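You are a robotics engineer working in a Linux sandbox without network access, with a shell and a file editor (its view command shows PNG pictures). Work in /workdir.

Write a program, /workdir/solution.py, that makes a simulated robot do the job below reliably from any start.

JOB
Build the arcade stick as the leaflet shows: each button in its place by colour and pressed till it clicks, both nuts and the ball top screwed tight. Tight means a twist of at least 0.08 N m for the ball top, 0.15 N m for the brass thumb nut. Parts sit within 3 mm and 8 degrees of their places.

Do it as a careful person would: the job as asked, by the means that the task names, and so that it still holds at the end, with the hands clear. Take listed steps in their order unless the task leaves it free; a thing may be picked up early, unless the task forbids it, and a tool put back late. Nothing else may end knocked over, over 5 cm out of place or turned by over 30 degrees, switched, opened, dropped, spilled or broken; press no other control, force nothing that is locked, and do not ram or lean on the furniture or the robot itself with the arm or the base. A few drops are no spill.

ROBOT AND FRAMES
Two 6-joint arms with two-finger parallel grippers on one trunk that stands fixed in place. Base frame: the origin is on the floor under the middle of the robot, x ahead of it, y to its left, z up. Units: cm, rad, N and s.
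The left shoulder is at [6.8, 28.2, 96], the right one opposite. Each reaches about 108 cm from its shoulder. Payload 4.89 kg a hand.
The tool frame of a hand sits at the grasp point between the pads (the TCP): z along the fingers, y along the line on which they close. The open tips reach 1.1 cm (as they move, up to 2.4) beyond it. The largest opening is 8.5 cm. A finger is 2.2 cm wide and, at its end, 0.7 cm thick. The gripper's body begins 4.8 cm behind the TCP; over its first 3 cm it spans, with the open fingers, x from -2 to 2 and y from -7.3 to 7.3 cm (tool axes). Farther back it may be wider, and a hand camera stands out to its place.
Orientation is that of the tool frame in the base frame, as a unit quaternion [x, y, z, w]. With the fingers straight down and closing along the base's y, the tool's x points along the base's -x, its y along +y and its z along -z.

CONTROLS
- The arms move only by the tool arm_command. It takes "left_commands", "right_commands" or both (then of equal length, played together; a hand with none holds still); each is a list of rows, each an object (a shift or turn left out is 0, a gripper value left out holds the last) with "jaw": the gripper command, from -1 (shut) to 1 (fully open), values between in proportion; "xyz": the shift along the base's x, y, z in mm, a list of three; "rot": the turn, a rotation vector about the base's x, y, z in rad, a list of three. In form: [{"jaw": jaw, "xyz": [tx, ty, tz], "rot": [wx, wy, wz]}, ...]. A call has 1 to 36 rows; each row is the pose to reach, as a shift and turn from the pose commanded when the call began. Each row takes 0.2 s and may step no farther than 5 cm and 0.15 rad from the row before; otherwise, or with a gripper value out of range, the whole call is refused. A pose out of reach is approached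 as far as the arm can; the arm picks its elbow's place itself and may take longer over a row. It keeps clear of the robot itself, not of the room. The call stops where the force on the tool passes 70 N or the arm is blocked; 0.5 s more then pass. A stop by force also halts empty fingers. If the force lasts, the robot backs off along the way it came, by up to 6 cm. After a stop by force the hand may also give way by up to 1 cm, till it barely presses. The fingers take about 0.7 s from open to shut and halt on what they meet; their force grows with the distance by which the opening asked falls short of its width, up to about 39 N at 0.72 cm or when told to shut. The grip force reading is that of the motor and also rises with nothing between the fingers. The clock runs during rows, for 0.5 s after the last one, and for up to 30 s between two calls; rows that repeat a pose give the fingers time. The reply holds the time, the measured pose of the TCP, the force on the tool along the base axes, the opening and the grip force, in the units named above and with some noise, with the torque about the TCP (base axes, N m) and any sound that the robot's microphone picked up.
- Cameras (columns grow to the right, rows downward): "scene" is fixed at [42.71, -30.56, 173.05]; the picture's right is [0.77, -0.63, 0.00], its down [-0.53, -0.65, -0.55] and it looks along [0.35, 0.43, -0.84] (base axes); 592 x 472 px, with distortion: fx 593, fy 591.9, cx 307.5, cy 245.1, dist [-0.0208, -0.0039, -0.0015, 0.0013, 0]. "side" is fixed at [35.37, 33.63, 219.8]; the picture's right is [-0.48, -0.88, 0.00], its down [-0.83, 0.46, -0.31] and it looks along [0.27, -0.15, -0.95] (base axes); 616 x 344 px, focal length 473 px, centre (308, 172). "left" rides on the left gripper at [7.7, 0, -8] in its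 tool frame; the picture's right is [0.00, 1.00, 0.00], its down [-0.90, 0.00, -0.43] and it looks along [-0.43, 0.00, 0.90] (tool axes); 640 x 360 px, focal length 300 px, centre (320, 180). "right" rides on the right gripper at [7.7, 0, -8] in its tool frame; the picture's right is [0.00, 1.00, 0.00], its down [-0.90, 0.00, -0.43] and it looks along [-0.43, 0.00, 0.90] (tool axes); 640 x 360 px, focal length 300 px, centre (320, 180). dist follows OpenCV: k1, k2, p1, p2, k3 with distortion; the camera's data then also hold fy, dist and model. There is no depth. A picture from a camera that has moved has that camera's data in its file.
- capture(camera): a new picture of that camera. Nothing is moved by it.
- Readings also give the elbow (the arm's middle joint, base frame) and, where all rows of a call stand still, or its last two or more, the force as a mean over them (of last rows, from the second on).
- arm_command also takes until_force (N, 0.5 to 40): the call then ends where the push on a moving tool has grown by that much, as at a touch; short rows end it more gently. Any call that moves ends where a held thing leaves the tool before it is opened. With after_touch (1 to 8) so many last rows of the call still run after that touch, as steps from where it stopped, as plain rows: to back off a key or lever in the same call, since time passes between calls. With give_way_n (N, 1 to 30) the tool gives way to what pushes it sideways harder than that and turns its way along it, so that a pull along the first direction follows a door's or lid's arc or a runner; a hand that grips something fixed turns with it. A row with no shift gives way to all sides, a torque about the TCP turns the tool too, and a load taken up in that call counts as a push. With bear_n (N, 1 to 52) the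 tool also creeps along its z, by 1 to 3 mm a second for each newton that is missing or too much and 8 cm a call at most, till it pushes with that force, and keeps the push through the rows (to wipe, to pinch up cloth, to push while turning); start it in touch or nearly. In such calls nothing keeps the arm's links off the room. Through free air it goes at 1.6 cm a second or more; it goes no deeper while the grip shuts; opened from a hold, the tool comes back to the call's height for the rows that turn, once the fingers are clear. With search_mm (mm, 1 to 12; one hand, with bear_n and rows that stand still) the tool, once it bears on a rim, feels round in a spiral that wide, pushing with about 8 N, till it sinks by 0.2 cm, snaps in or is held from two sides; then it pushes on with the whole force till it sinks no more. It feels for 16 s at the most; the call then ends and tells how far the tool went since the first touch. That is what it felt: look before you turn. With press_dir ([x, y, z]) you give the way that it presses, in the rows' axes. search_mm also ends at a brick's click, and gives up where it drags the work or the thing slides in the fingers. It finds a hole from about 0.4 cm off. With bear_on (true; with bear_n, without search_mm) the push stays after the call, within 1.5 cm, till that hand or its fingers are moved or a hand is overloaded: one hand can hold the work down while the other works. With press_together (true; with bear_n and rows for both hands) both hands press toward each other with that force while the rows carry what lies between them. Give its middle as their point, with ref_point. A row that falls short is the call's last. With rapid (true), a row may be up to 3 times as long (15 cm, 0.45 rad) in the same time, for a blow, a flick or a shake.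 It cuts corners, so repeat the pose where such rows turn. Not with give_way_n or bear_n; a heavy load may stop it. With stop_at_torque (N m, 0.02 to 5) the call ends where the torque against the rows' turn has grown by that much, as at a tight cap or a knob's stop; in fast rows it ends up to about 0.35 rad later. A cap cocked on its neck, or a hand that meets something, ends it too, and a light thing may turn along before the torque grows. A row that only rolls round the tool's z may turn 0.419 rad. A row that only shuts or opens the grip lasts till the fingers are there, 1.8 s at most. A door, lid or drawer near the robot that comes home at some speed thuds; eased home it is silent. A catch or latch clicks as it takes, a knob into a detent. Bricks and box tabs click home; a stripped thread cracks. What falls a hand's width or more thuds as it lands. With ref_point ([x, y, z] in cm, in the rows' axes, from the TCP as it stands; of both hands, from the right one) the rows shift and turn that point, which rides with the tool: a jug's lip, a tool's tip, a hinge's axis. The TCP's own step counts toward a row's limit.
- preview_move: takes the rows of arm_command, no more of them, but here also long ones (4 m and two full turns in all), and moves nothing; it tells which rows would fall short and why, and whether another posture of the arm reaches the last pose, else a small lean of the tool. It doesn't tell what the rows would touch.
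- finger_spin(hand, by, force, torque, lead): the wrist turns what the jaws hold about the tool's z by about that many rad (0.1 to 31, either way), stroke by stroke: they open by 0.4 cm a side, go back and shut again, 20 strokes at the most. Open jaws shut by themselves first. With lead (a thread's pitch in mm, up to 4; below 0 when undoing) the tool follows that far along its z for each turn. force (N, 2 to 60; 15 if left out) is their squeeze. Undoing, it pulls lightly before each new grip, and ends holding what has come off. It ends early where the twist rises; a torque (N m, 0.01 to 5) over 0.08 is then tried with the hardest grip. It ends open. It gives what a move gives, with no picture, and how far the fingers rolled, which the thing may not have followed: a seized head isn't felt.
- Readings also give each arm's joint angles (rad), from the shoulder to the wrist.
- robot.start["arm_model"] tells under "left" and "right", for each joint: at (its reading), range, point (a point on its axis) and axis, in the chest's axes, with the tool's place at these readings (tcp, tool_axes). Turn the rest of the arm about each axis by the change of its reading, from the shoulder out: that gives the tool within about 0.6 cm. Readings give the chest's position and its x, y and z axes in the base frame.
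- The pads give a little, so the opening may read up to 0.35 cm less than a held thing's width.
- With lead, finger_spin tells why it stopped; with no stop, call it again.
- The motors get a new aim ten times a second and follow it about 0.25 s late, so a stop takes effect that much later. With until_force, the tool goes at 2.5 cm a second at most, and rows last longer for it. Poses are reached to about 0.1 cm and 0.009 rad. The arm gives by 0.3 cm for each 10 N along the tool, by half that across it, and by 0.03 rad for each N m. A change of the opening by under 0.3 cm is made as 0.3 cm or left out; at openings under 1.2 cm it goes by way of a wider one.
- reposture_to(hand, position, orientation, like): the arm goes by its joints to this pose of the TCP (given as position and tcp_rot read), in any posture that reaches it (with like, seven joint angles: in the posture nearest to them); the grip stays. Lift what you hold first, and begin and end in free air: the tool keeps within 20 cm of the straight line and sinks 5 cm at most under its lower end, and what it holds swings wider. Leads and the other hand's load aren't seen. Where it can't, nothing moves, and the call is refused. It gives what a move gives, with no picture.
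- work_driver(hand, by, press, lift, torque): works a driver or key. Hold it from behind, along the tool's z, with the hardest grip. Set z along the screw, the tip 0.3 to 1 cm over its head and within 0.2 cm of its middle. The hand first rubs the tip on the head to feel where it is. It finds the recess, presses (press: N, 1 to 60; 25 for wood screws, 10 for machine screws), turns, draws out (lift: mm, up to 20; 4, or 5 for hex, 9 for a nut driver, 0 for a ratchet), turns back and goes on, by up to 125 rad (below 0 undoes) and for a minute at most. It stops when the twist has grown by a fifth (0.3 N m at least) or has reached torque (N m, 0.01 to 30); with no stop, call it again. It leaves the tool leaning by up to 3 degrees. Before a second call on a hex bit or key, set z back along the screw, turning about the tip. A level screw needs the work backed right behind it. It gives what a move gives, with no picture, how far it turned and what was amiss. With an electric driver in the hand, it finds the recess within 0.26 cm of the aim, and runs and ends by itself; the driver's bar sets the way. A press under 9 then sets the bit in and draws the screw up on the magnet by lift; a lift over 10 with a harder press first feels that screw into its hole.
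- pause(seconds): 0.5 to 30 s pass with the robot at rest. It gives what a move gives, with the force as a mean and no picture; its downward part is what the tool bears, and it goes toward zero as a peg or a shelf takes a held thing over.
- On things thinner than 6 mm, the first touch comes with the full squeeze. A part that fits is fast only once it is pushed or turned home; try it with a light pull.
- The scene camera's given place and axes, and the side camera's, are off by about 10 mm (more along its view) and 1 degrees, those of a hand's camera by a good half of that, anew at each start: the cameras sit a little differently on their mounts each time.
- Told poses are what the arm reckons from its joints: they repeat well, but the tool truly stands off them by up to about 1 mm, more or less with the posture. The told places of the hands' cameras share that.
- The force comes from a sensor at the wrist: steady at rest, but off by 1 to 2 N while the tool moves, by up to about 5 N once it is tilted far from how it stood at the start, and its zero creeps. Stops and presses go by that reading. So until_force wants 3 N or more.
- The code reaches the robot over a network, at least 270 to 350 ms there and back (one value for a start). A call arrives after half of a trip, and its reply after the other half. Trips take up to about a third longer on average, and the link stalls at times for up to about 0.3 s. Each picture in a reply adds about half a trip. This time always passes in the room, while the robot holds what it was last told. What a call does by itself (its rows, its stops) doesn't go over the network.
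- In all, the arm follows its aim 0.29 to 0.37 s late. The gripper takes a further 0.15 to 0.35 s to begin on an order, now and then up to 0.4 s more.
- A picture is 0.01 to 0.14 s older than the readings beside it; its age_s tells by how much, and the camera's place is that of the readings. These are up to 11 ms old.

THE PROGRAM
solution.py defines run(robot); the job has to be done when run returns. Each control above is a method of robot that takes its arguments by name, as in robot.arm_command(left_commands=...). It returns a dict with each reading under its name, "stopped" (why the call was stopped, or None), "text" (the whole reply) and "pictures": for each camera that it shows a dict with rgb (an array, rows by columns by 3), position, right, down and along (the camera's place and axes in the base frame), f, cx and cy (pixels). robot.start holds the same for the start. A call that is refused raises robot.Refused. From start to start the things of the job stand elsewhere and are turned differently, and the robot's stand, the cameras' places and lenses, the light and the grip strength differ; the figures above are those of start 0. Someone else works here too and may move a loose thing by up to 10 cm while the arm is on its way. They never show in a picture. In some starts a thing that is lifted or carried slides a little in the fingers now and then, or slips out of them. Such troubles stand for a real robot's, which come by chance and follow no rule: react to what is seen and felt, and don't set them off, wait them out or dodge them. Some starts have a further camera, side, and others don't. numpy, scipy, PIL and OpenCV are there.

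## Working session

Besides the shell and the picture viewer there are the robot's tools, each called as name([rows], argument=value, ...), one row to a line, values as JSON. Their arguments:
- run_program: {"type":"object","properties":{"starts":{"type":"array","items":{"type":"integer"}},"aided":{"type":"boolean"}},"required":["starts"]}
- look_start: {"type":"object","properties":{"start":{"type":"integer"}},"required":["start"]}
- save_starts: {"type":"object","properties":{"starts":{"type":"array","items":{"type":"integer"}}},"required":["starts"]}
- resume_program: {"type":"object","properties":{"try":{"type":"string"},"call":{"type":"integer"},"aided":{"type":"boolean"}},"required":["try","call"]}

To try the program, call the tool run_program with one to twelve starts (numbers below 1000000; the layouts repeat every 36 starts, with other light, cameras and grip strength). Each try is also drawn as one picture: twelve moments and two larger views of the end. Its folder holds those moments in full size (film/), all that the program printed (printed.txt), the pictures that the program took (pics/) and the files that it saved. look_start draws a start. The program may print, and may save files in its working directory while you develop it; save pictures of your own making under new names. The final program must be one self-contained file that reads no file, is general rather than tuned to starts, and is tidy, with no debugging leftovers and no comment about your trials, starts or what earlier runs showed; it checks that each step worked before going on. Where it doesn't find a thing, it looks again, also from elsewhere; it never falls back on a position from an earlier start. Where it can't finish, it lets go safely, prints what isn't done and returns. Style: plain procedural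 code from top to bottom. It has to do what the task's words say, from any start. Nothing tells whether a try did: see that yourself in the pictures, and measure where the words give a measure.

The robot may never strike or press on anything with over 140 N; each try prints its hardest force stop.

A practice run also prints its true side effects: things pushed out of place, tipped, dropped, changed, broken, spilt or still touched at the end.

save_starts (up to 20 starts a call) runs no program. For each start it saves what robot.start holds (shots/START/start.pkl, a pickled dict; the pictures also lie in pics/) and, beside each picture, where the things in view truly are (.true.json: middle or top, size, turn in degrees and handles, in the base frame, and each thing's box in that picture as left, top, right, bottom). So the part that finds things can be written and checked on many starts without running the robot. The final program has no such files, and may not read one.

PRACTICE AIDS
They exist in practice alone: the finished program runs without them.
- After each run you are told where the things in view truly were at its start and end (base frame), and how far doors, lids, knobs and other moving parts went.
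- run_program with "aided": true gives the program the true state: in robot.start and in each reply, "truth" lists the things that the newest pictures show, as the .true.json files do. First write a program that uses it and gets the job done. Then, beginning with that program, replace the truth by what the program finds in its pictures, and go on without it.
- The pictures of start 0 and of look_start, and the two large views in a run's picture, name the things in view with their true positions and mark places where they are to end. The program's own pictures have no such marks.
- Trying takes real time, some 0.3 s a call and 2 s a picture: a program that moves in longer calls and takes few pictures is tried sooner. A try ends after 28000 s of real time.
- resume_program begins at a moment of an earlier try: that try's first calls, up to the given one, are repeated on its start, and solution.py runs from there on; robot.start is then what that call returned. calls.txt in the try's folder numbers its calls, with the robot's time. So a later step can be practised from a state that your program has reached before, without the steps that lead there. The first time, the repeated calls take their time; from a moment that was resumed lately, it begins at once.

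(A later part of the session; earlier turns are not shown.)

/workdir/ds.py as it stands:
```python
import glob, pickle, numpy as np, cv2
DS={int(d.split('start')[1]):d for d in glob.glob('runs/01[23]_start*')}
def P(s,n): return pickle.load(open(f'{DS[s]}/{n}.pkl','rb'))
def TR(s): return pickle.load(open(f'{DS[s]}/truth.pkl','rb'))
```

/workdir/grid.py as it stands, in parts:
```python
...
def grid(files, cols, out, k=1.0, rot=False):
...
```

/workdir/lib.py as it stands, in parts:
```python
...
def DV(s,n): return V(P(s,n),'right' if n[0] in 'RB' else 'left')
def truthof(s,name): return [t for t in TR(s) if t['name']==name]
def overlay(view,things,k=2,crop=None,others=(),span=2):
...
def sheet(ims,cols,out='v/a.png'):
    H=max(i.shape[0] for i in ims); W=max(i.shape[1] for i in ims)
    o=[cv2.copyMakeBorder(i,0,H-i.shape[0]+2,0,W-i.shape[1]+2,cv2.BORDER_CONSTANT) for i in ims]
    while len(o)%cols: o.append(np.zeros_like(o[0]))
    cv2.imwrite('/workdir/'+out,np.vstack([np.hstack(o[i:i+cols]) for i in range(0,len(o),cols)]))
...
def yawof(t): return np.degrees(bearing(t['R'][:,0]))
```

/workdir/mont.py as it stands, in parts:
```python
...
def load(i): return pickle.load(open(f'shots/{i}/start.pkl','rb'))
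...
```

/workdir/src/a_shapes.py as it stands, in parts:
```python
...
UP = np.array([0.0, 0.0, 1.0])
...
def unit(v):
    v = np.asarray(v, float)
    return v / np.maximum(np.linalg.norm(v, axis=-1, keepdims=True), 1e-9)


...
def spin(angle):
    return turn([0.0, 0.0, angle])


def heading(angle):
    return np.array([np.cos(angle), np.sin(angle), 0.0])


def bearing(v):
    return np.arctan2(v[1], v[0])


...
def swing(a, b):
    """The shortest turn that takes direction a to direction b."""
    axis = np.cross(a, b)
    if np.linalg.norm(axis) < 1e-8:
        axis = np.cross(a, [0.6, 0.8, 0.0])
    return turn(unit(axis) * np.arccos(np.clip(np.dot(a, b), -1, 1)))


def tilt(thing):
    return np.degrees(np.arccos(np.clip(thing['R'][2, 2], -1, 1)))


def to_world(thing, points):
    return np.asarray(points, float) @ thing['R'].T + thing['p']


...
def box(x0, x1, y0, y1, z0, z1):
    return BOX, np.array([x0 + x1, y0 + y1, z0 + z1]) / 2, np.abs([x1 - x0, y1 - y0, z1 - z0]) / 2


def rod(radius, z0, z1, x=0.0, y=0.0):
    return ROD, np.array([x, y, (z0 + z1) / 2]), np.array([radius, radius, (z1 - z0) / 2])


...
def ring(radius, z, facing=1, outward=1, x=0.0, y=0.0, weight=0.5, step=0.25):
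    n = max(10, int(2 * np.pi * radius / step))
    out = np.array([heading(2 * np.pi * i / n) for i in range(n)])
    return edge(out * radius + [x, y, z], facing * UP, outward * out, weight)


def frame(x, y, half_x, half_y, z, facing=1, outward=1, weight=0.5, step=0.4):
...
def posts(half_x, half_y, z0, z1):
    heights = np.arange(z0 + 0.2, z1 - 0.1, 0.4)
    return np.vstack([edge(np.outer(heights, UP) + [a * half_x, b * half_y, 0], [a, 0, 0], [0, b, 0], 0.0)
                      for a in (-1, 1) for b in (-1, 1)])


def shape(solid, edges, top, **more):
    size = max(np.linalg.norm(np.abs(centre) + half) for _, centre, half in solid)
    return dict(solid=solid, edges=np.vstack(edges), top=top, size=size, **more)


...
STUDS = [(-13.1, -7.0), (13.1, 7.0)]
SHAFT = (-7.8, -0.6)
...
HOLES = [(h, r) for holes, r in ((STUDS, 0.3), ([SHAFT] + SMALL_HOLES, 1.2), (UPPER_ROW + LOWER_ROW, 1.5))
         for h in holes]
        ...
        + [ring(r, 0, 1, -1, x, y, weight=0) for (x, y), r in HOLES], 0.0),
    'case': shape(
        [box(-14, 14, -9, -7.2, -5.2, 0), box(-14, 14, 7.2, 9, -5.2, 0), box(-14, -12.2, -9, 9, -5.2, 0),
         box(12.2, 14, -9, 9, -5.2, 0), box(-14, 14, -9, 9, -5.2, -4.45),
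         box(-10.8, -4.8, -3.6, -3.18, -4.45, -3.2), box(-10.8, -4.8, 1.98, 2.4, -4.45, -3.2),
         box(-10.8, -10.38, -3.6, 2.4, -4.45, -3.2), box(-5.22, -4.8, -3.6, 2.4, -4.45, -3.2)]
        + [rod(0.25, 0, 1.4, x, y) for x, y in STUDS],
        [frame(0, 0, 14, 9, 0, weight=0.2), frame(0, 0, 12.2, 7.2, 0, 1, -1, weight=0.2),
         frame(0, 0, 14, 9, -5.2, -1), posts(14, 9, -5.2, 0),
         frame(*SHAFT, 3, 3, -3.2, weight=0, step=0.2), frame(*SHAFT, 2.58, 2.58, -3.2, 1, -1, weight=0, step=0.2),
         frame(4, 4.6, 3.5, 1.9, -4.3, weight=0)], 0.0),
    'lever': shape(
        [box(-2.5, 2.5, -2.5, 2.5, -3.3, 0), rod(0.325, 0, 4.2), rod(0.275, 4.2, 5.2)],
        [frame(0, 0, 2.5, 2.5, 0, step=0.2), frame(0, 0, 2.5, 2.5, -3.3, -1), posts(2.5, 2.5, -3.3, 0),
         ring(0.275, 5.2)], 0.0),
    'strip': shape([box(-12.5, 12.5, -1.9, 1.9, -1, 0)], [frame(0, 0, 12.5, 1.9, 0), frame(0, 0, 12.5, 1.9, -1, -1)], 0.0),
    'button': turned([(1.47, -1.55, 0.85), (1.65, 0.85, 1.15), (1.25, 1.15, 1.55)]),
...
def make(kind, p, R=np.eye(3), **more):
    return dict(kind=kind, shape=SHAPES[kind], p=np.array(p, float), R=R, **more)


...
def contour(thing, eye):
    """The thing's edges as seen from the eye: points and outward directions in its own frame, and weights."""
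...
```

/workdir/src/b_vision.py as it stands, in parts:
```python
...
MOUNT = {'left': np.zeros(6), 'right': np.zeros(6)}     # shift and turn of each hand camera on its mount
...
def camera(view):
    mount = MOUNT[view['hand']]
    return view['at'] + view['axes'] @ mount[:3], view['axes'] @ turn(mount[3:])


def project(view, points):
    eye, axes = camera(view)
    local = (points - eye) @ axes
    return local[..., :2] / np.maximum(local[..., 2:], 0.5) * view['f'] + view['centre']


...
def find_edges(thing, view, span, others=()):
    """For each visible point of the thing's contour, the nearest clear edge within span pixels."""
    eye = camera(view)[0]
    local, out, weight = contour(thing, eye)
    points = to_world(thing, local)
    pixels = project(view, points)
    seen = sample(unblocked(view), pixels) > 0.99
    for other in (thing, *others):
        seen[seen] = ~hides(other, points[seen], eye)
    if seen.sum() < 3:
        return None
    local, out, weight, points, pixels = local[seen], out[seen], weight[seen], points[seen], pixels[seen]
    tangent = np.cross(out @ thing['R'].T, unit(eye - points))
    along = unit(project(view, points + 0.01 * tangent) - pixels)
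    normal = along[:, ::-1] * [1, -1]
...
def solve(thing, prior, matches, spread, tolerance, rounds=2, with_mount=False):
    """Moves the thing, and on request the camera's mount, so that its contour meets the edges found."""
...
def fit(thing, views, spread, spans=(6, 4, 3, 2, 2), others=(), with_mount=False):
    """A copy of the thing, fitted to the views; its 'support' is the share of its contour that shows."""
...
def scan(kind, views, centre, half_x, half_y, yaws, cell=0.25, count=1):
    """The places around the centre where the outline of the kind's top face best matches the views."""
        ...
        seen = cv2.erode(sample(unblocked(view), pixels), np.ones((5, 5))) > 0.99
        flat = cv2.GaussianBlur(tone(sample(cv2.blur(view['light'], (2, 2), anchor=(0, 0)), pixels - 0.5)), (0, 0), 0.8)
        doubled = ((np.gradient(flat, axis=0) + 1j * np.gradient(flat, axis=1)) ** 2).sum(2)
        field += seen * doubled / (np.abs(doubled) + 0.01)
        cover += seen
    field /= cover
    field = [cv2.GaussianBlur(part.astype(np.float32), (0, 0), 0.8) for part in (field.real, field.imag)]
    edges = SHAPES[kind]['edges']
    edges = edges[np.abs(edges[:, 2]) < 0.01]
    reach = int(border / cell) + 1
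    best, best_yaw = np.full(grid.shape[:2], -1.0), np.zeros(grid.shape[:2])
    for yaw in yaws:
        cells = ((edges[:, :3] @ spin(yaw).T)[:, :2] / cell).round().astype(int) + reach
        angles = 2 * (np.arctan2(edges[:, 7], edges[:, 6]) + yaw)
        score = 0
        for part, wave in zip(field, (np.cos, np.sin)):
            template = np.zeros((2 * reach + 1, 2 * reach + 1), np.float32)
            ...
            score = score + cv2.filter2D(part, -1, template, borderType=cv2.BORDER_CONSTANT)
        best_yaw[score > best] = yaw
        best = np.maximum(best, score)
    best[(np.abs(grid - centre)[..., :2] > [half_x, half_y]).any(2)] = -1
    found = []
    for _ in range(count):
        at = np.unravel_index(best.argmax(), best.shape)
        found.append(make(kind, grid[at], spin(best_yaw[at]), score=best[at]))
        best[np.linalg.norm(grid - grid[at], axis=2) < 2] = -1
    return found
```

View /workdir/v/a.png

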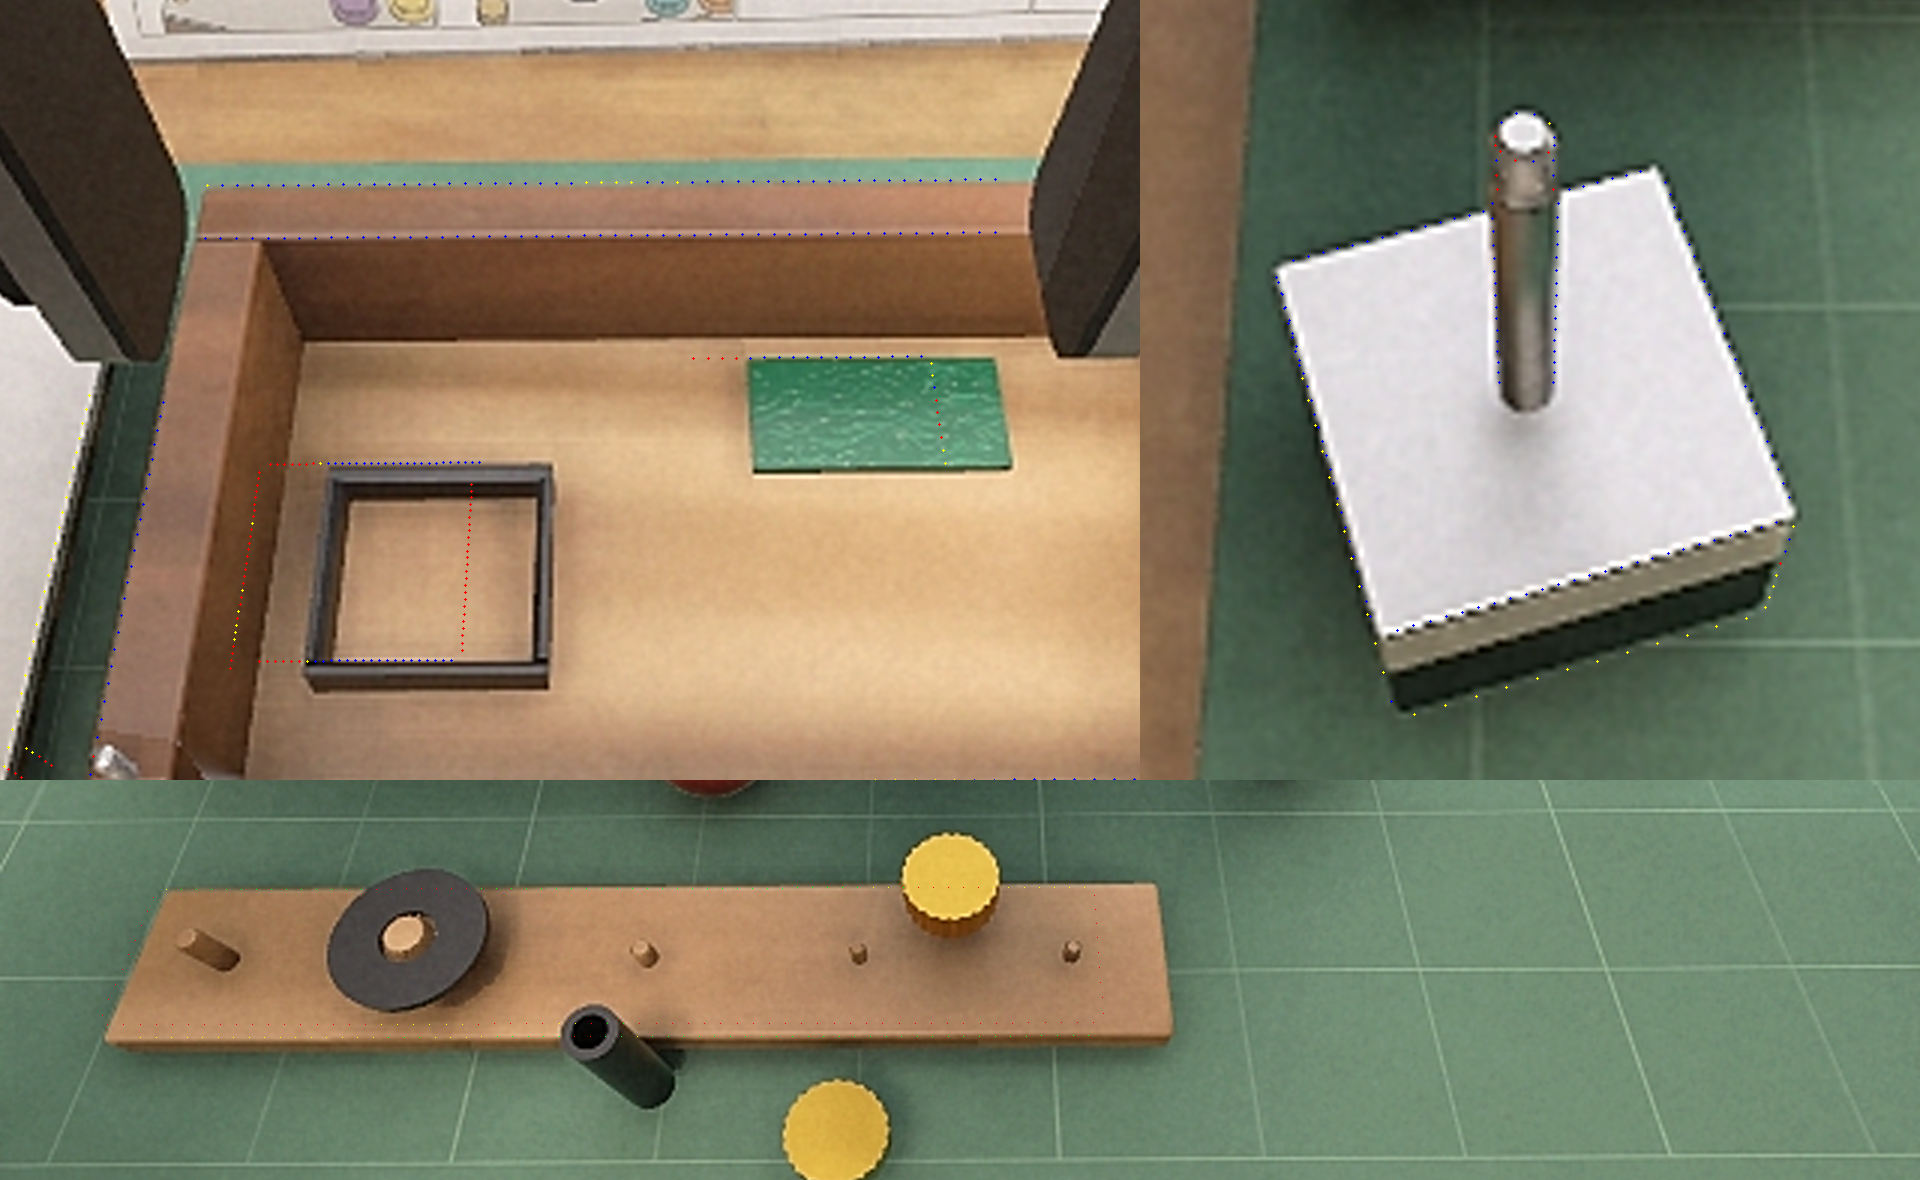

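```bash
cd /workdir && python3 - <<'E'
import re
s=open('src/b_vision.py').read()
s=s.replace("np.linalg.norm(grid - grid[at], axis=2) < 2]","np.linalg.norm(grid - grid[at], axis=2) < 1.2]")
open('src/b_vision.py','w').write(s)
s=open('src/a_shapes.py').read()
s=s.replace("[box(-12.5, 12.5, -1.9, 1.9, -1, 0)], [frame(0, 0, 12.5, 1.9, 0), frame(0, 0, 12.5, 1.9, -1, -1)]","[box(-13.75, 13.75, -2.1, 2.1, -1, 0)], [frame(0, 0, 13.75, 2.1, 0), frame(0, 0, 13.75, 2.1, -1, -1)]")
open('src/a_shapes.py','w').write(s)
E
cat >> lib.py <<'E'
def edgecheck(items,groups,span=3):
    """items: [(thing,[views])]; groups: name->edge rows. prints displacement along the two face normals"""
    for name,rows in groups.items():
        sides={}
        for r in rows: sides.setdefault(tuple(r[3:9].round(2)) if not name.startswith('r') else 0,[]).append(r)
        for key,rr in sides.items():
            rr=np.array(rr); A=[];b=[];W=[]
            for t,views in items:
                sh=dict(t['shape'],edges=rr); tt=dict(t,shape=sh)
                for v in views:
                    m=find_edges(tt,v,span)
                    if not m: continue
                    d=np.linalg.norm(m['local'][:,None]-rr[None,:,:3],axis=2); ok=d.min(1)<1e-6; j=d.argmin(1)
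                    Pw=to_world(t,m['local']); p0=project(v,Pw)
                    a=np.stack([((project(v,Pw+0.01*rr[j,k:k+3]@t['R'].T)-p0)*m['normal']).sum(1)*100 for k in(3,6)],1)
                    A.append(a[ok]);b.append(m['offset'][ok]);W.append(m['trust'][ok])
            if not A or sum(map(len,A))<5: continue
            A,b,W=np.vstack(A),np.concatenate(b),np.concatenate(W); x=np.zeros(2)
            for tol in(3,2,1,.7,.5):
                w=W/(1+((b-A@x)/tol)**2)**2; H=A.T@(A*w[:,None])+np.eye(2)*300; x=np.linalg.solve(H,A.T@(b*w))
            print(name,key if key==0 else np.array(key[3:]),'n',len(b),'along face a,b',x,'sd',np.sqrt(np.diag(np.linalg.inv(H))),'mad',np.median(abs(b-A@x)).round(2),'trust',W.mean().round(2))
E
cat > t2.py <<'E'
from lib import *
cal=pickle.load(open('cal.pkl','rb')); C=[];Lv=[];St=[];Pn=[]
def best(kind,sv,vs,z,n,flips):
    cs=scan(kind,sv,np.array([75,15,z]),30,55,np.radians(np.arange(0,360//flips,3)),0.35,n)
    fs=[fit(dict(c,R=c['R']@spin(a)),vs,[1,1,.001,1e-4,1e-4,.1]) for c in cs for a in((0,np.pi) if kind=='case' else(0,))]
    fs.sort(key=lambda t:-t['support']); return fs[0],np.array([f['support'] for f in fs[:4]])
for s in sorted(DS):
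    MOUNT['left'][:]=cal[s]['left']; MOUNT[s]=cal[s]['left']
    D=lambda *ns:[dict(DV(s,n),hand=s) for n in ns]
    sv=D('L0','L1','C0')
    tc=truthof(s,'arcade stick case')[0]; tl=truthof(s,'lever unit')[0]
    vs=D('C0','L1','S0','S1','S2','P0','P1','P3','L0','F0')
    c,sc=best('case',sv,vs[:3],80.7,5,2); c=fit(c,vs,[1,1,.3,1e-4,1e-4,.1],(3,2,2)); C.append((c,vs))
    l,sl=best('lever',sv,D('U0','L0','P1'),78.8,3,4); vs=D('U0','L0','P1','L1','P0','P2','P3'); l=fit(l,vs,[1,1,.3,1e-4,1e-4,.1]); Lv.append((l,vs))
    vs=D('S0','S1','S2','L1'); st,ss=best('strip',sv+vs[:2],vs,76.6,8,2); St.append((st,vs))
    print(s,c['p']-tc['centre'],round(yawof(c),2),sc,'|',l['p']-tl['centre'],sl[:2],'|',st['p']-tc['centre'],round(yawof(st),1),ss[:3])
    cal[s].update(case=(c['p'],c['R']),lever=(l['p'],l['R']),strip=(st['p'],st['R']))
    Pn.append((make('panel',*cal[s]['panel']),D('P0','P1','P2','P3','P4')))
pickle.dump(cal,open('cal.pkl','wb'))
edgecheck(C,{'top':frame(0,0,14,9,0),'in':frame(0,0,12.2,7.2,0,1,-1),'bot':frame(0,0,14,9,-5.2,-1),'floor':frame(0,0,12.2,7.2,-4.44,1,-1),'sockout':frame(*SHAFT,3,3,-3.2,weight=0,step=.2),'sockin':frame(*SHAFT,2.58,2.58,-3.2,1,-1,weight=0,step=.2),'sockfoot':frame(*SHAFT,3,3,-4.44,step=.2),'pcb':frame(4,4.6,3.5,1.9,-4.3,weight=0)})
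edgecheck(Lv,{'top':frame(0,0,2.5,2.5,0),'bot':frame(0,0,2.5,2.5,-3.3,-1),'rtip':ring(.275,5.2)})
edgecheck(St,{'top':frame(0,0,13.75,2.1,0,weight=0),'bot':frame(0,0,13.75,2.1,-1,-1)},5)
edgecheck(Pn,{'top':frame(0,0,14,9,0,weight=0),'bot':frame(0,0,14,9,-.4,-1),'rbig':np.vstack([ring(r,0,1,-1,x,y,weight=0) for (x,y),r in HOLES if r>1.3]),'rsm':np.vstack([ring(r,0,1,-1,x,y,weight=0) for (x,y),r in HOLES if r==1.2]),'rst':np.vstack([ring(r,0,1,-1,x,y,weight=0) for (x,y),r in HOLES if r<1])})
E
python3 t2.py
```

```text
1 [-0.034 -0.025  1.741] -90.0 [0.683 0.504 0.476 0.44 ] | [-0.059 -0.047 -0.977] [0.763 0.428] | [-17.606  -1.654  -2.3  ] 90.0 [0.744 0.679 0.676]
3 [-0.017 -0.162  1.721] -90.24 [0.621 0.475 0.42  0.389] | [-0.029 -0.081 -1.044] [0.625 0.32 ] | [-17.563  -1.709  -2.3  ] 89.8 [0.584 0.522 0.507]
4 [-0.063 -0.059  1.775] -89.98 [0.729 0.553 0.498 0.479] | [-0.115 -0.095 -1.002] [0.776 0.363] | [-17.676  -1.679  -2.3  ] 90.2 [0.71  0.634 0.629]
5 [-0.014  0.027  1.722] -89.89 [0.702 0.528 0.464 0.425] | [-0.091 -0.002 -1.024] [0.767 0.398] | [-17.602  -1.556  -2.3  ] 90.1 [0.754 0.689 0.672]
9 [ 0.132 -0.024  1.742] -90.14 [0.701 0.534 0.456 0.454] | [ 0.122  0.09  -1.05 ] [0.758 0.241] | [-17.445  -1.605  -2.3  ] 89.9 [0.699 0.637 0.628]
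10 [0.097 0.028 1.746] -89.9 [0.705 0.545 0.471 0.454] | [ 0.037  0.043 -1.018] [0.818 0.136] | [-17.459  -1.618  -2.3  ] 90.1 [0.776 0.724 0.692]
18 [ 0.036 -0.031  1.757] 89.53 [0.607 0.44  0.386 0.383] | [-0.029 -0.093 -1.049] [0.65  0.403] | [-17.273  -2.586  -2.3  ] 90.3 [0.655 0.601 0.588]
22 [ 0.08  -0.016  1.728] 82.96 [0.705 0.483 0.476 0.464] | [ 0.024 -0.007 -1.031] [0.767 0.488] | [-14.917  -0.642  -2.3  ] 90.1 [0.711 0.628 0.626]
25 [ 0.026 -0.127  1.76 ] -90.07 [0.694 0.536 0.481 0.472] | [ 0.034 -0.05  -1.025] [0.764 0.502] | [16.019  0.595 -2.3  ] 89.8 [0.745 0.699 0.668]
32 [ 0.082 -0.084  1.73 ] -90.03 [0.633 0.478 0.409 0.398] | [ 0.043 -0.022 -1.069] [0.654 0.294] | [-17.499  -1.689  -2.3  ] 89.9 [0.699 0.646 0.642]
33 [ 0.047 -0.021  1.719] -89.97 [0.675 0.507 0.453 0.432] | [-0.01   0.029 -0.964] [0.767 0.377] | [-17.538  -2.317  -2.3  ] 90.0 [0.747 0.69  0.687]
34 [ 0.067 -0.036  1.735] -89.96 [0.7   0.526 0.476 0.442] | [ 0.027  0.002 -1.027] [0.766 0.359] | [15.993  3.27  -2.3  ] 90.0 [0.781 0.78  0.759]
top [1. 0. 0.] n 1506 along face a,b [ 0.052 -0.052] sd [0.006 0.005] mad 0.28 trust 0.93
top [-1.  0.  0.] n 2118 along face a,b [ 0.052 -0.02 ] sd [0.005 0.003] mad 0.29 trust 0.92
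top [0. 1. 0.] n 2830 along face a,b [ 0.021 -0.04 ] sd [0.005 0.004] mad 0.23 trust 0.94
top [ 0. -1.  0.] n 3628 along face a,b [ 0.048 -0.043] sd [0.005 0.003] mad 0.27 trust 0.91
in [-1.  0.  0.] n 1142 along face a,b [ 0.05  -0.046] sd [0.008 0.006] mad 0.32 trust 0.87
in [1. 0. 0.] n 1477 along face a,b [ 0.096 -0.094] sd [0.006 0.004] mad 0.27 trust 0.85
in [ 0. -1.  0.] n 2435 along face a,b [-0.015 -0.03 ] sd [0.006 0.004] mad 0.27 trust 0.89
in [0. 1. 0.] n 2978 along face a,b [ 0.012 -0.028] sd [0.005 0.004] mad 0.26 trust 0.79
bot [1. 0. 0.] n 233 along face a,b [ 0.02  -0.028] sd [0.04  0.031] mad 0.81 trust 0.55
bot [-1.  0.  0.] n 1081 along face a,b [ 0.005 -0.057] sd [0.023 0.018] mad 0.67 trust 0.82
bot [0. 1. 0.] n 782 along face a,b [-0.256 -0.032] sd [0.026 0.013] mad 0.53 trust 0.82
bot [ 0. -1.  0.] n 3881 along face a,b [-0.404  0.021] sd [0.012 0.005] mad 0.36 trust 0.74
floor [-1.  0.  0.] n 1096 along face a,b [ 0.118 -0.017] sd [0.021 0.011] mad 0.22 trust 0.86
floor [1. 0. 0.] n 905 along face a,b [ 0.1   -0.056] sd [0.036 0.012] mad 0.22 trust 0.83
floor [ 0. -1.  0.] n 1960 along face a,b [0.166 0.027] sd [0.014 0.01 ] mad 0.21 trust 0.96
floor [0. 1. 0.] n 397 along face a,b [ 0.087 -0.023] sd [0.025 0.019] mad 0.25 trust 0.93
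sockout [1. 0. 0.] n 906 along face a,b [ 0.12  -0.079] sd [0.011 0.008] mad 0.29 trust 0.95
sockout [-1.  0.  0.] n 947 along face a,b [ 0.054 -0.053] sd [0.029 0.009] mad 0.34 trust 0.88
sockout [0. 1. 0.] n 1152 along face a,b [ 0.143 -0.095] sd [0.017 0.013] mad 0.19 trust 0.94
sockout [ 0. -1.  0.] n 229 along face a,b [ 0.047 -0.038] sd [0.03 0.03] mad 0.43 trust 0.92
sockin [-1.  0.  0.] n 564 along face a,b [-0.069  0.064] sd [0.037 0.008] mad 0.27 trust 0.94
sockin [1. 0. 0.] n 125 along face a,b [-0.026  0.066] sd [0.054 0.019] mad 0.34 trust 0.92
sockin [ 0. -1.  0.] n 215 along face a,b [-0.076 -0.01 ] sd [0.031 0.026] mad 0.33 trust 0.93
sockin [0. 1. 0.] n 1071 along face a,b [ 0.011 -0.03 ] sd [0.015 0.01 ] mad 0.29 trust 0.94
sockfoot [1. 0. 0.] n 812 along face a,b [ 0.07  -0.086] sd [0.026 0.007] mad 0.27 trust 0.89
sockfoot [-1.  0.  0.] n 156 along face a,b [-0.019 -0.108] sd [0.053 0.018] mad 0.2 trust 0.87
sockfoot [0. 1. 0.] n 232 along face a,b [ 0.1   -0.073] sd [0.032 0.023] mad 0.28 trust 0.96
sockfoot [ 0. -1.  0.] n 905 along face a,b [ 0.116 -0.056] sd [0.04  0.016] mad 0.17 trust 0.96
pcb [1. 0. 0.] n 307 along face a,b [0.102 0.052] sd [0.042 0.016] mad 0.29 trust 0.96
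pcb [-1.  0.  0.] n 122 along face a,b [0.06  0.057] sd [0.049 0.012] mad 0.31 trust 0.95
pcb [0. 1. 0.] n 605 along face a,b [ 0.289 -0.203] sd [0.017 0.015] mad 0.27 trust 0.97
pcb [ 0. -1.  0.] n 129 along face a,b [0.07  0.081] sd [0.038 0.028] mad 0.4 trust 0.94
top [1. 0. 0.] n 692 along face a,b [ 0.009 -0.011] sd [0.009 0.004] mad 0.24 trust 0.91
top [-1.  0.  0.] n 632 along face a,b [-0.01  -0.009] sd [0.009 0.005] mad 0.32 trust 0.89
top [0. 1. 0.] n 616 along face a,b [ 0.002 -0.02 ] sd [0.015 0.005] mad 0.37 trust 0.92
top [ 0. -1.  0.] n 686 along face a,b [-0.004 -0.01 ] sd [0.011 0.005] mad 0.28 trust 0.91
bot [1. 0. 0.] n 310 along face a,b [-0.133 -0.045] sd [0.024 0.011] mad 0.22 trust 0.79
bot [-1.  0.  0.] n 420 along face a,b [-0.061 -0.059] sd [0.045 0.014] mad 0.25 trust 0.93
bot [0. 1. 0.] n 264 along face a,b [-0.043 -0.052] sd [0.047 0.012] mad 0.34 trust 0.88
bot [ 0. -1.  0.] n 345 along face a,b [-0.115 -0.047] sd [0.033 0.017] mad 0.42 trust 0.9
rtip 0 n 483 along face a,b [ 0.066 -0.039] sd [0.014 0.009] mad 0.66 trust 0.79
top [1. 0. 0.] n 298 along face a,b [-0.037  0.027] sd [0.033 0.016] mad 0.92 trust 0.53
top [-1.  0.  0.] n 389 along face a,b [-0.051  0.036] sd [0.017 0.012] mad 0.2 trust 0.86Traceback (most recent call last):
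  File "/workdir/t2.py", line 22, in <module>
    edgecheck(St,{'top':frame(0,0,13.75,2.1,0,weight=0),'bot':frame(0,0,13.75,2.1,-1,-1)},5)
    ~~~~~~~~~^^^^^^^^^^^^^^^^^^^^^^^^^^^^^^^^^^^^^^^^^^^^^^^^^^^^^^^^^^^^^^^^^^^^^^^^^^^^^^^
  File "/workdir/lib.py", line 41, in edgecheck
    m=find_edges(tt,v,span)
  File "/workdir/src/b_vision.py", line 64, in find_edges
    seen = sample(unblocked(view), pixels) > 0.99
           ~~~~~~^^^^^^^^^^^^^^^^^^^^^^^^^
  File "/workdir/src/b_vision.py", line 31, in sample
    values = cv2.remap(image, flat, None, cv2.INTER_LINEAR, borderMode=cv2.BORDER_CONSTANT)
cv2.error: OpenCV(4.12.0) /io/opencv/modules/imgproc/src/imgwarp.cpp:1703: error: (-215:Assertion failed) !_map1.empty() in function 'remap'
```

```bash
cd /workdir && python3 - <<'E'
s=open('src/b_vision.py').read()
s=s.replace("""    local, out, weight = contour(thing, eye)
    points = to_world""","""    local, out, weight = contour(thing, eye)
    if len(local) < 3:
        return None
    points = to_world""")
s=s.replace("edges[np.abs(edges[:, 2]) < 0.01]","edges[np.abs(edges[:, 2]) < 0.2]")
open('src/b_vision.py','w').write(s)
s=open('src/a_shapes.py').read()
a=s.index("    'case': shape("); b=s.index("    'strip': shape(")
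s=s[:a]+"""    'case': shape(
        [box(-13.95, 13.95, s * 7.25, s * 8.95, -5.2, -0.12) for s in (-1, 1)]
        + [box(s * 12.25, s * 13.95, -8.95, 8.95, -5.2, -0.12) for s in (-1, 1)]
        + [box(-10.7, -4.9, s * 2.56 - 0.6, s * 2.92 - 0.6, -4.48, -3.3) for s in (-1, 1)]
        + [box(s * 2.56 - 7.8, s * 2.92 - 7.8, -3.5, 2.3, -4.48, -3.3) for s in (-1, 1)]
        + [box(-13.9, 13.9, -8.9, 8.9, -5.2, -4.48)] + [rod(0.25, 0, 1.4, x, y) for x, y in STUDS],
        [frame(0, 0, 13.96, 8.96, -0.12, weight=0.2), frame(0, 0, 12.25, 7.24, -0.12, 1, -1, weight=0.2),
         frame(0, 0, 14, 9, -5.15, -1), posts(13.96, 8.96, -5.2, -0.1), frame(0, 0, 12.21, 7.2, -4.47, 1, -1),
         frame(*SHAFT, 2.93, 2.93, -3.28, weight=0, step=0.2), frame(*SHAFT, 2.92, 2.92, -4.47, step=0.2),
         frame(*SHAFT, 2.56, 2.56, -3.3, 1, -1, weight=0, step=0.2), frame(4, 4.52, 3.55, 1.9, -4.33, weight=0)], 0.0),
    'lever': shape(
        [box(-2.5, 2.5, -2.5, 2.5, -3.2, 0), rod(0.325, 0, 4.3), rod(0.275, 4.3, 5.3)],
        [frame(0, 0, 2.5, 2.5, 0, step=0.2), frame(0, 0, 2.46, 2.46, -3.2, -1), posts(2.48, 2.48, -3.2, 0),
         ring(0.25, 5.3, weight=0)], 0.0),
"""+s[b:]
open('src/a_shapes.py','w').write(s)
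s=open('t2.py').read()
s=s[:s.index("edgecheck(C")]+s[s.index("edgecheck(St"):]
s=s.replace("fs.sort(","fs=[f for f in fs if kind!='strip' or f['p'][0]<tc['centre'][0]-11]; fs.sort(").replace("80.7,5","80.8,5")
open('t2.py','w').write(s)
E
python3 t2.py
```

```text
1 [-0.053 -0.016  1.924] -89.98 [0.771 0.56  0.515 0.475] | [-0.062 -0.049 -0.986] [0.833 0.432] | [-17.606  -1.654  -2.3  ] 90.0 [0.744 0.679 0.676]
3 [-0.039 -0.16   1.906] -90.25 [0.73  0.572 0.49  0.457] | [-0.023 -0.076 -1.072] [0.637 0.296] | [-17.563  -1.709  -2.3  ] 89.8 [0.584 0.522 0.507]
4 [-0.09  -0.043  1.946] -90.05 [0.818 0.613 0.525 0.512] | [-0.119 -0.098 -1.022] [0.838 0.37 ] | [-17.676  -1.679  -2.3  ] 90.2 [0.71  0.634 0.629]
5 [-0.028  0.049  1.9  ] -89.93 [0.8   0.609 0.521 0.457] | [-0.095 -0.004 -1.037] [0.815 0.434] | [-17.602  -1.556  -2.3  ] 90.1 [0.754 0.689 0.672]
9 [ 0.118 -0.009  1.927] -90.12 [0.774 0.577 0.494 0.487] | [ 0.118  0.082 -1.079] [0.78  0.286] | [-17.445  -1.605  -2.3  ] 89.9 [0.699 0.637 0.628]
10 [0.077 0.046 1.942] -89.9 [0.777 0.583 0.511 0.472] | [ 0.035  0.041 -1.041] [0.871 0.327] | [-17.459  -1.618  -2.3  ] 90.1 [0.776 0.724 0.692]
18 [ 0.01  -0.02   1.942] 89.54 [0.664 0.486 0.426 0.42 ] | [-0.031 -0.097 -1.065] [0.68  0.478] | [-17.273  -2.586  -2.3  ] 90.3 [0.655 0.601 0.588]
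22 [0.05  0.004 1.937] 82.99 [0.793 0.539 0.519 0.487] | [ 0.02  -0.01  -1.046] [0.816 0.626] | [-14.917  -0.642  -2.3  ] 90.1 [0.711 0.628 0.626]
25 [ 0.007 -0.11   1.931] -90.07 [0.774 0.594 0.508 0.496] | [ 0.038 -0.05  -1.047] [0.822 0.607] | [-17.519  -2.438  -2.3  ] 89.9 [0.699 0.643 0.642]
32 [ 0.057 -0.065  1.912] -90.04 [0.73  0.538 0.448 0.429] | [ 0.043 -0.021 -1.089] [0.709 0.456] | [-17.499  -1.689  -2.3  ] 89.9 [0.699 0.646 0.642]
33 [0.028 0.004 1.912] -89.97 [0.797 0.593 0.503 0.441] | [-0.014  0.021 -0.987] [0.815 0.534] | [-17.538  -2.317  -2.3  ] 90.0 [0.747 0.69  0.687]
34 [ 0.053 -0.021  1.914] -89.98 [0.806 0.592 0.529 0.487] | [ 0.023  0.001 -1.038] [0.811 0.388] | [-17.511  -1.644  -2.3  ] 90.1 [0.705 0.42  0.414]
top [1. 0. 0.] n 358 along face a,b [-0.051  0.033] sd [0.025 0.014] mad 0.83 trust 0.56
top [-1.  0.  0.] n 453 along face a,b [-0.048  0.034] sd [0.016 0.011] mad 0.19 trust 0.85
top [0. 1. 0.] n 68 along face a,b [-0.    -0.058] sd [0.058 0.018] mad 0.09 trust 0.95
top [ 0. -1.  0.] n 2994 along face a,b [-0.063  0.053] sd [0.017 0.008] mad 0.22 trust 0.88
bot [0. 1. 0.] n 2862 along face a,b [ 0.068 -0.01 ] sd [0.019 0.005] mad 0.33 trust 0.93
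top [1. 0. 0.] n 1792 along face a,b [-0.024  0.018] sd [0.015 0.011] mad 0.13 trust 0.97
top [-1.  0.  0.] n 1822 along face a,b [-0.02   0.014] sd [0.015 0.011] mad 0.17 trust 0.95
top [0. 1. 0.] n 3049 along face a,b [-0.003 -0.005] sd [0.008 0.005] mad 0.14 trust 0.93
top [ 0. -1.  0.] n 2405 along face a,b [-0.116  0.044] sd [0.029 0.009] mad 0.13 trust 0.96
bot [ 0. -1.  0.] n 1680 along face a,b [ 0.05  -0.032] sd [0.01  0.004] mad 0.14 trust 0.96
rbig 0 n 7516 along face a,b [-0.015  0.011] sd [0.005 0.002] mad 0.14 trust 0.98
rsm 0 n 2510 along face a,b [-0.007  0.014] sd [0.008 0.003] mad 0.16 trust 0.98
rst 0 n 326 along face a,b [-0.002 -0.003] sd [0.019 0.011] mad 0.2 trust 0.95
```

```bash
cd /workdir && sed -i 's/\[box(-13.75, 13.75, -2.1, 2.1, -1, 0)\], \[frame(0, 0, 13.75, 2.1, 0), frame(0, 0, 13.75, 2.1, -1, -1)\]/[box(-14.15, 14.15, -2.1, 2.1, -1, 0)], [frame(0, 0, 14.15, 2.1, 0, weight=0.2), frame(0, 0, 14.15, 2.1, -1, -1)]/' src/a_shapes.py && sed -i '/^edgecheck/d' t2.py && python3 t2.py | cut -d'|' -f3 && cat > t3.py <<'E'
from lib import *
cal=pickle.load(open('cal.pkl','rb')); ims=[]
for s in sorted(DS):
    MOUNT['right'][:]=0
    c=make('case',*cal[s]['case']); vs=[DV(s,n) for n in('R0','R1','B0')]; ms=[]
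    for v in vs[:2]:
        gs=scan('case',[v],c['p'],3,3,bearing(c['R'][:,0])+np.radians(np.arange(-3,4,1.5)),count=4)
        g=max((fit(g,[v],[1,1,1,.03,.03,.05]) for g in gs),key=lambda t:t['support']); ms.append(find_edges(g,v,2))
    ms=[m for m in ms if m]
    f=dict(c)
    for tol in(30,8,2): solve(f,c,ms,[1e-3]*3+[1e-4]*3,tol,3,True)
    f=fit(c,vs,[1e-3]*3+[1e-4]*3,(6,4,3,2,2),with_mount=True)
    cal[s]['right']=MOUNT['right'].copy()
    e=[]
    for t in TR(s):
        if 'arcade button' in t['name'] and t['tilt']==0:
            b=fit(make('small button' if 'small' in t['name'] else 'button',t['centre']),[DV(s,n) for n in('B0','B1','R1')],[.5,.5,.3,1e-3,1e-3,1e-3])
            e.append(np.r_[b['p']-t['centre'],b['support']])
    print(s,MOUNT['right']*[1,1,1,57,57,57],round(f['support'],2),np.median(e,0),np.std(e,0))
pickle.dump(cal,open('cal.pkl','wb'))
def cr(s,n,p,w=40):
    MOUNT['left'][:]=cal[s]['left'];MOUNT['right'][:]=cal[s]['right']
    return overlay(DV(s,n),[],190/w,(np.array(p),w))
ly=lambda s:[t['centre'] for t in TR(s) if 'arcade button' in t['name'] and t['tilt']>60][0]
ball=lambda s:truthof(s,'ball top')[0]['centre']
ims=[cr(4,'B0',ly(4),32),cr(4,'B1',ly(4),32),cr(9,'B1',ly(9),32),cr(33,'B1',[t['centre'] for t in TR(33) if 'arcade button' in t['name'] and t['tilt']>60][0],32),cr(4,'S1',ball(4),30)]
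ims+=[cr(1,'S1',ball(1),30),cr(25,'S2',ball(25),30),cr(10,'S1',[69,7,77],40),cr(10,'S2',[69,7,77],40),cr(5,'S1',[52.5,-1,76.5],40)]
sheet(ims,5)
E
python3 t3.py
```

```text
 [-17.601  -2.031  -2.3  ] 90.0 [0.702 0.677 0.675]
 [-17.559  -2.827  -2.3  ] 89.8 [0.57  0.534 0.513]
 [-17.67   -2.045  -2.3  ] 90.2 [0.653 0.635 0.618]
 [-17.597  -1.942  -2.3  ] 90.1 [0.713 0.69  0.682]
 [-17.439  -1.927  -2.3  ] 89.9 [0.648 0.639 0.631]
 [-17.454  -1.222  -2.3  ] 90.1 [0.76  0.73  0.694]
 [-17.268  -2.923  -2.3  ] 90.3 [0.625 0.617 0.605]
 [-14.911  -0.248  -2.3  ] 90.1 [0.685 0.644 0.632]
 [-17.513  -2.851  -2.3  ] 89.9 [0.703 0.682 0.652]
 [-17.492  -2.044  -2.3  ] 89.9 [0.682 0.67  0.657]
 [-17.532  -2.724  -2.3  ] 90.0 [0.734 0.71  0.689]
 [-17.505  -1.245  -2.3  ] 90.1 [0.661 0.656 0.421]
1 [ 0.221 -0.442 -1.121  0.304  0.61  -0.197] 0.75 [-0.115 -0.11   0.033  0.565] [0.031 0.024 0.06  0.034]
3 [-0.286 -0.402 -0.572  0.839  0.568  0.245] 0.77 [-0.105 -0.232 -0.065  0.602] [0.017 0.022 0.087 0.037]
4 [-0.116  0.314  0.212  0.049 -0.045 -0.557] 0.8 [-0.144 -0.129 -0.007  0.614] [0.022 0.022 0.095 0.025]
5 [ 0.486  0.414  0.171  0.314 -0.364  0.603] 0.78 [-0.044  0.007 -0.109  0.616] [0.036 0.055 0.039 0.039]
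9 [ 0.344  1.405  1.171 -0.467 -1.198 -0.361] 0.33 [-0.112 -0.001 -0.024  0.129] [0.066 0.075 0.013 0.04 ]
10 [-0.363  0.017  0.421  0.019  0.435 -0.282] 0.74 [-0.067 -0.173  0.148  0.562] [0.052 0.038 0.086 0.034]
18 [-0.061  0.45   0.162 -0.068 -0.205  0.098] 0.73 [ 0.092 -0.025 -0.031  0.557] [0.025 0.029 0.054 0.044]
22 [-0.154  0.203 -0.904 -0.255 -0.603 -0.263] 0.77 [ 0.07  -0.026 -0.073  0.556] [0.055 0.025 0.035 0.038]
25 [-0.501 -0.263 -1.029 -0.47   0.697  0.343] 0.76 [-0.055 -0.16  -0.026  0.614] [0.053 0.016 0.051 0.04 ]
32 [ 0.257 -0.28  -1.16   1.133 -0.796  0.089] 0.8 [ 0.028 -0.135 -0.007  0.627] [0.018 0.018 0.066 0.034]
33 [-0.399 -0.436  1.027  0.341  0.049 -0.189] 0.74 [ 0.003 -0.082 -0.075  0.561] [0.022 0.023 0.042 0.034]
34 [-0.261  0.206 -0.683  0.453  0.093 -0.098] 0.81 [ 0.046 -0.144  0.043  0.62 ] [0.027 0.029 0.068 0.046]
```

View /workdir/v/a.png

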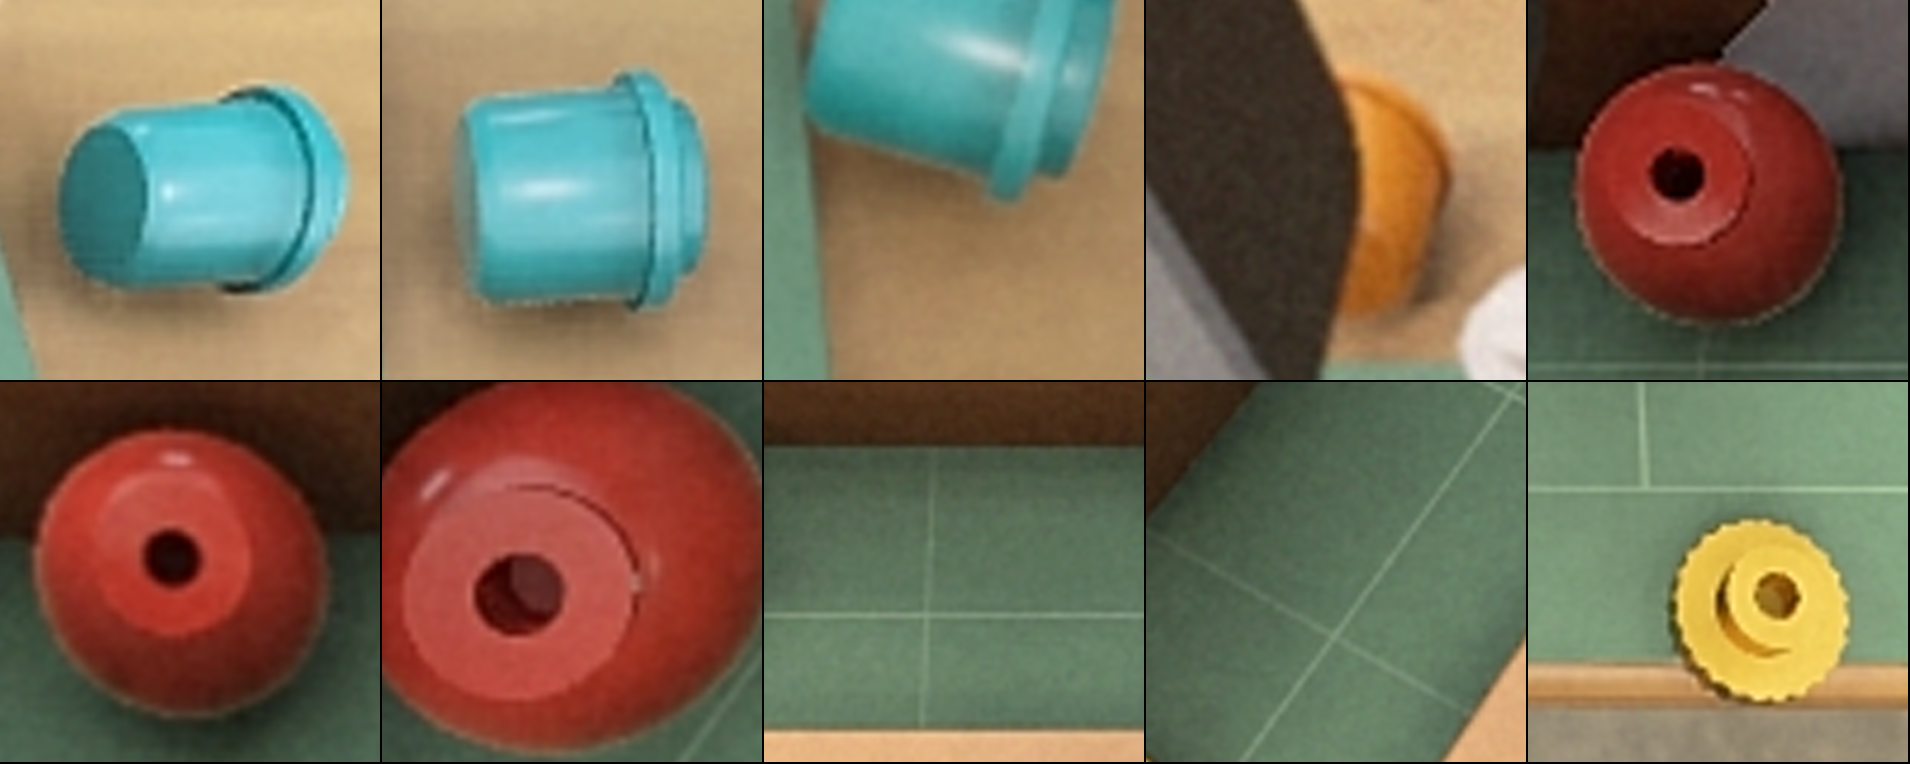

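```bash
cd /workdir && sed -i 's/14\.15/13.4/g' src/a_shapes.py && python3 t2.py | cut -d'|' -f3 | head -4 && cat >> lib.py <<'E'
def section(v,t,w=2.4,k=150,step=.5):
    """picture rectified onto the plane through the thing's axis that faces the camera"""
    a=t['R'][:,2]; d=camera(v)[0]-t['p']; e=unit(np.cross(a,d))
    g=(np.arange(int(2*w*k))+.5)/k-w; X,Y=np.meshgrid(g,-g)
    im=cv2.remap(v['rgb'][:,:,::-1],project(v,t['p']+X[...,None]*e+Y[...,None]*a).astype(np.float32),None,cv2.INTER_CUBIC).copy(); ov=im.copy()
    for x in np.arange(-4,4.1,step):
        c=int((x+w)*k); cv2.line(ov,(c,0),(c,9999),(0,0,255)); cv2.line(ov,(0,c),(9999,c),(0,0,255))
    return cv2.addWeighted(im,.7,ov,.3,0)
def usecal(s):
    cal=pickle.load(open('/workdir/cal.pkl','rb')); MOUNT['left'][:]=cal[s]['left']; MOUNT['right'][:]=cal[s].get('right',0); return cal[s]
E
python3 t3.py >/dev/null; cat > /tmp/m.py <<'E'
import sys; sys.path.insert(0,'/workdir')
from lib import *
ims=[]
for s in (4,32):
    usecal(s); c=[t['centre'] for t in TR(s) if 'arcade button' in t['name'] and t['tilt']>60][0]
    vs=[DV(s,n) for n in('B0','B1','R1')]
    fs=[fit(make('button',c,swing(UP,unit(heading(a)+UP*.1))),vs,[.3,.3,.2,.2,.2,.3]) for a in np.radians(np.arange(0,360,20))]
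    fs.sort(key=lambda t:-t['support']); print([(round(float(f['support']),2),round(np.degrees(bearing(f['R'][:,2])))) for f in fs[:8]],fs[0]['p'],c,tilt(fs[0]))
    ims.append(section(vs[1],fs[0],2.1))
usecal(4); c=truthof(4,'small arcade button'); 
v=DV(4,'B1'); b=fit(make('small button',max((t['centre'] for t in c),key=lambda c:c[0])),[v,DV(4,'B0')],[.3,.3,.001,.001,.001,.001]); print(b['p']); ims.append(section(v,b,2.1))
sheet(ims,3)
E
python3 /tmp/m.py
```

```text
 [-17.601  -2.009  -2.3  ] 90.0 [0.789 0.685 0.675]
 [-17.553  -2.075  -2.3  ] 89.8 [0.637 0.529 0.516]
 [-17.67   -2.048  -2.3  ] 90.2 [0.756 0.639 0.627]
 [-17.596  -1.916  -2.3  ] 90.1 [0.803 0.698 0.682]
[(0.61, -91), (0.61, -89), (0.42, -73), (0.41, 78), (0.4, 112), (0.39, 92), (0.36, 178), (0.35, 139)] [ 79.967 -38.862  76.571] [80.1, -38.8, 76.6] 81.75445836915343
[(0.63, -84), (0.61, -87), (0.42, 111), (0.41, -69), (0.38, 100), (0.37, 85), (0.35, 3), (0.34, -177)] [ 83.674 -38.812  76.59 ] [83.6, -38.8, 76.6] 84.45077088542789
[ 84.09  -24.242  77.1  ]
```

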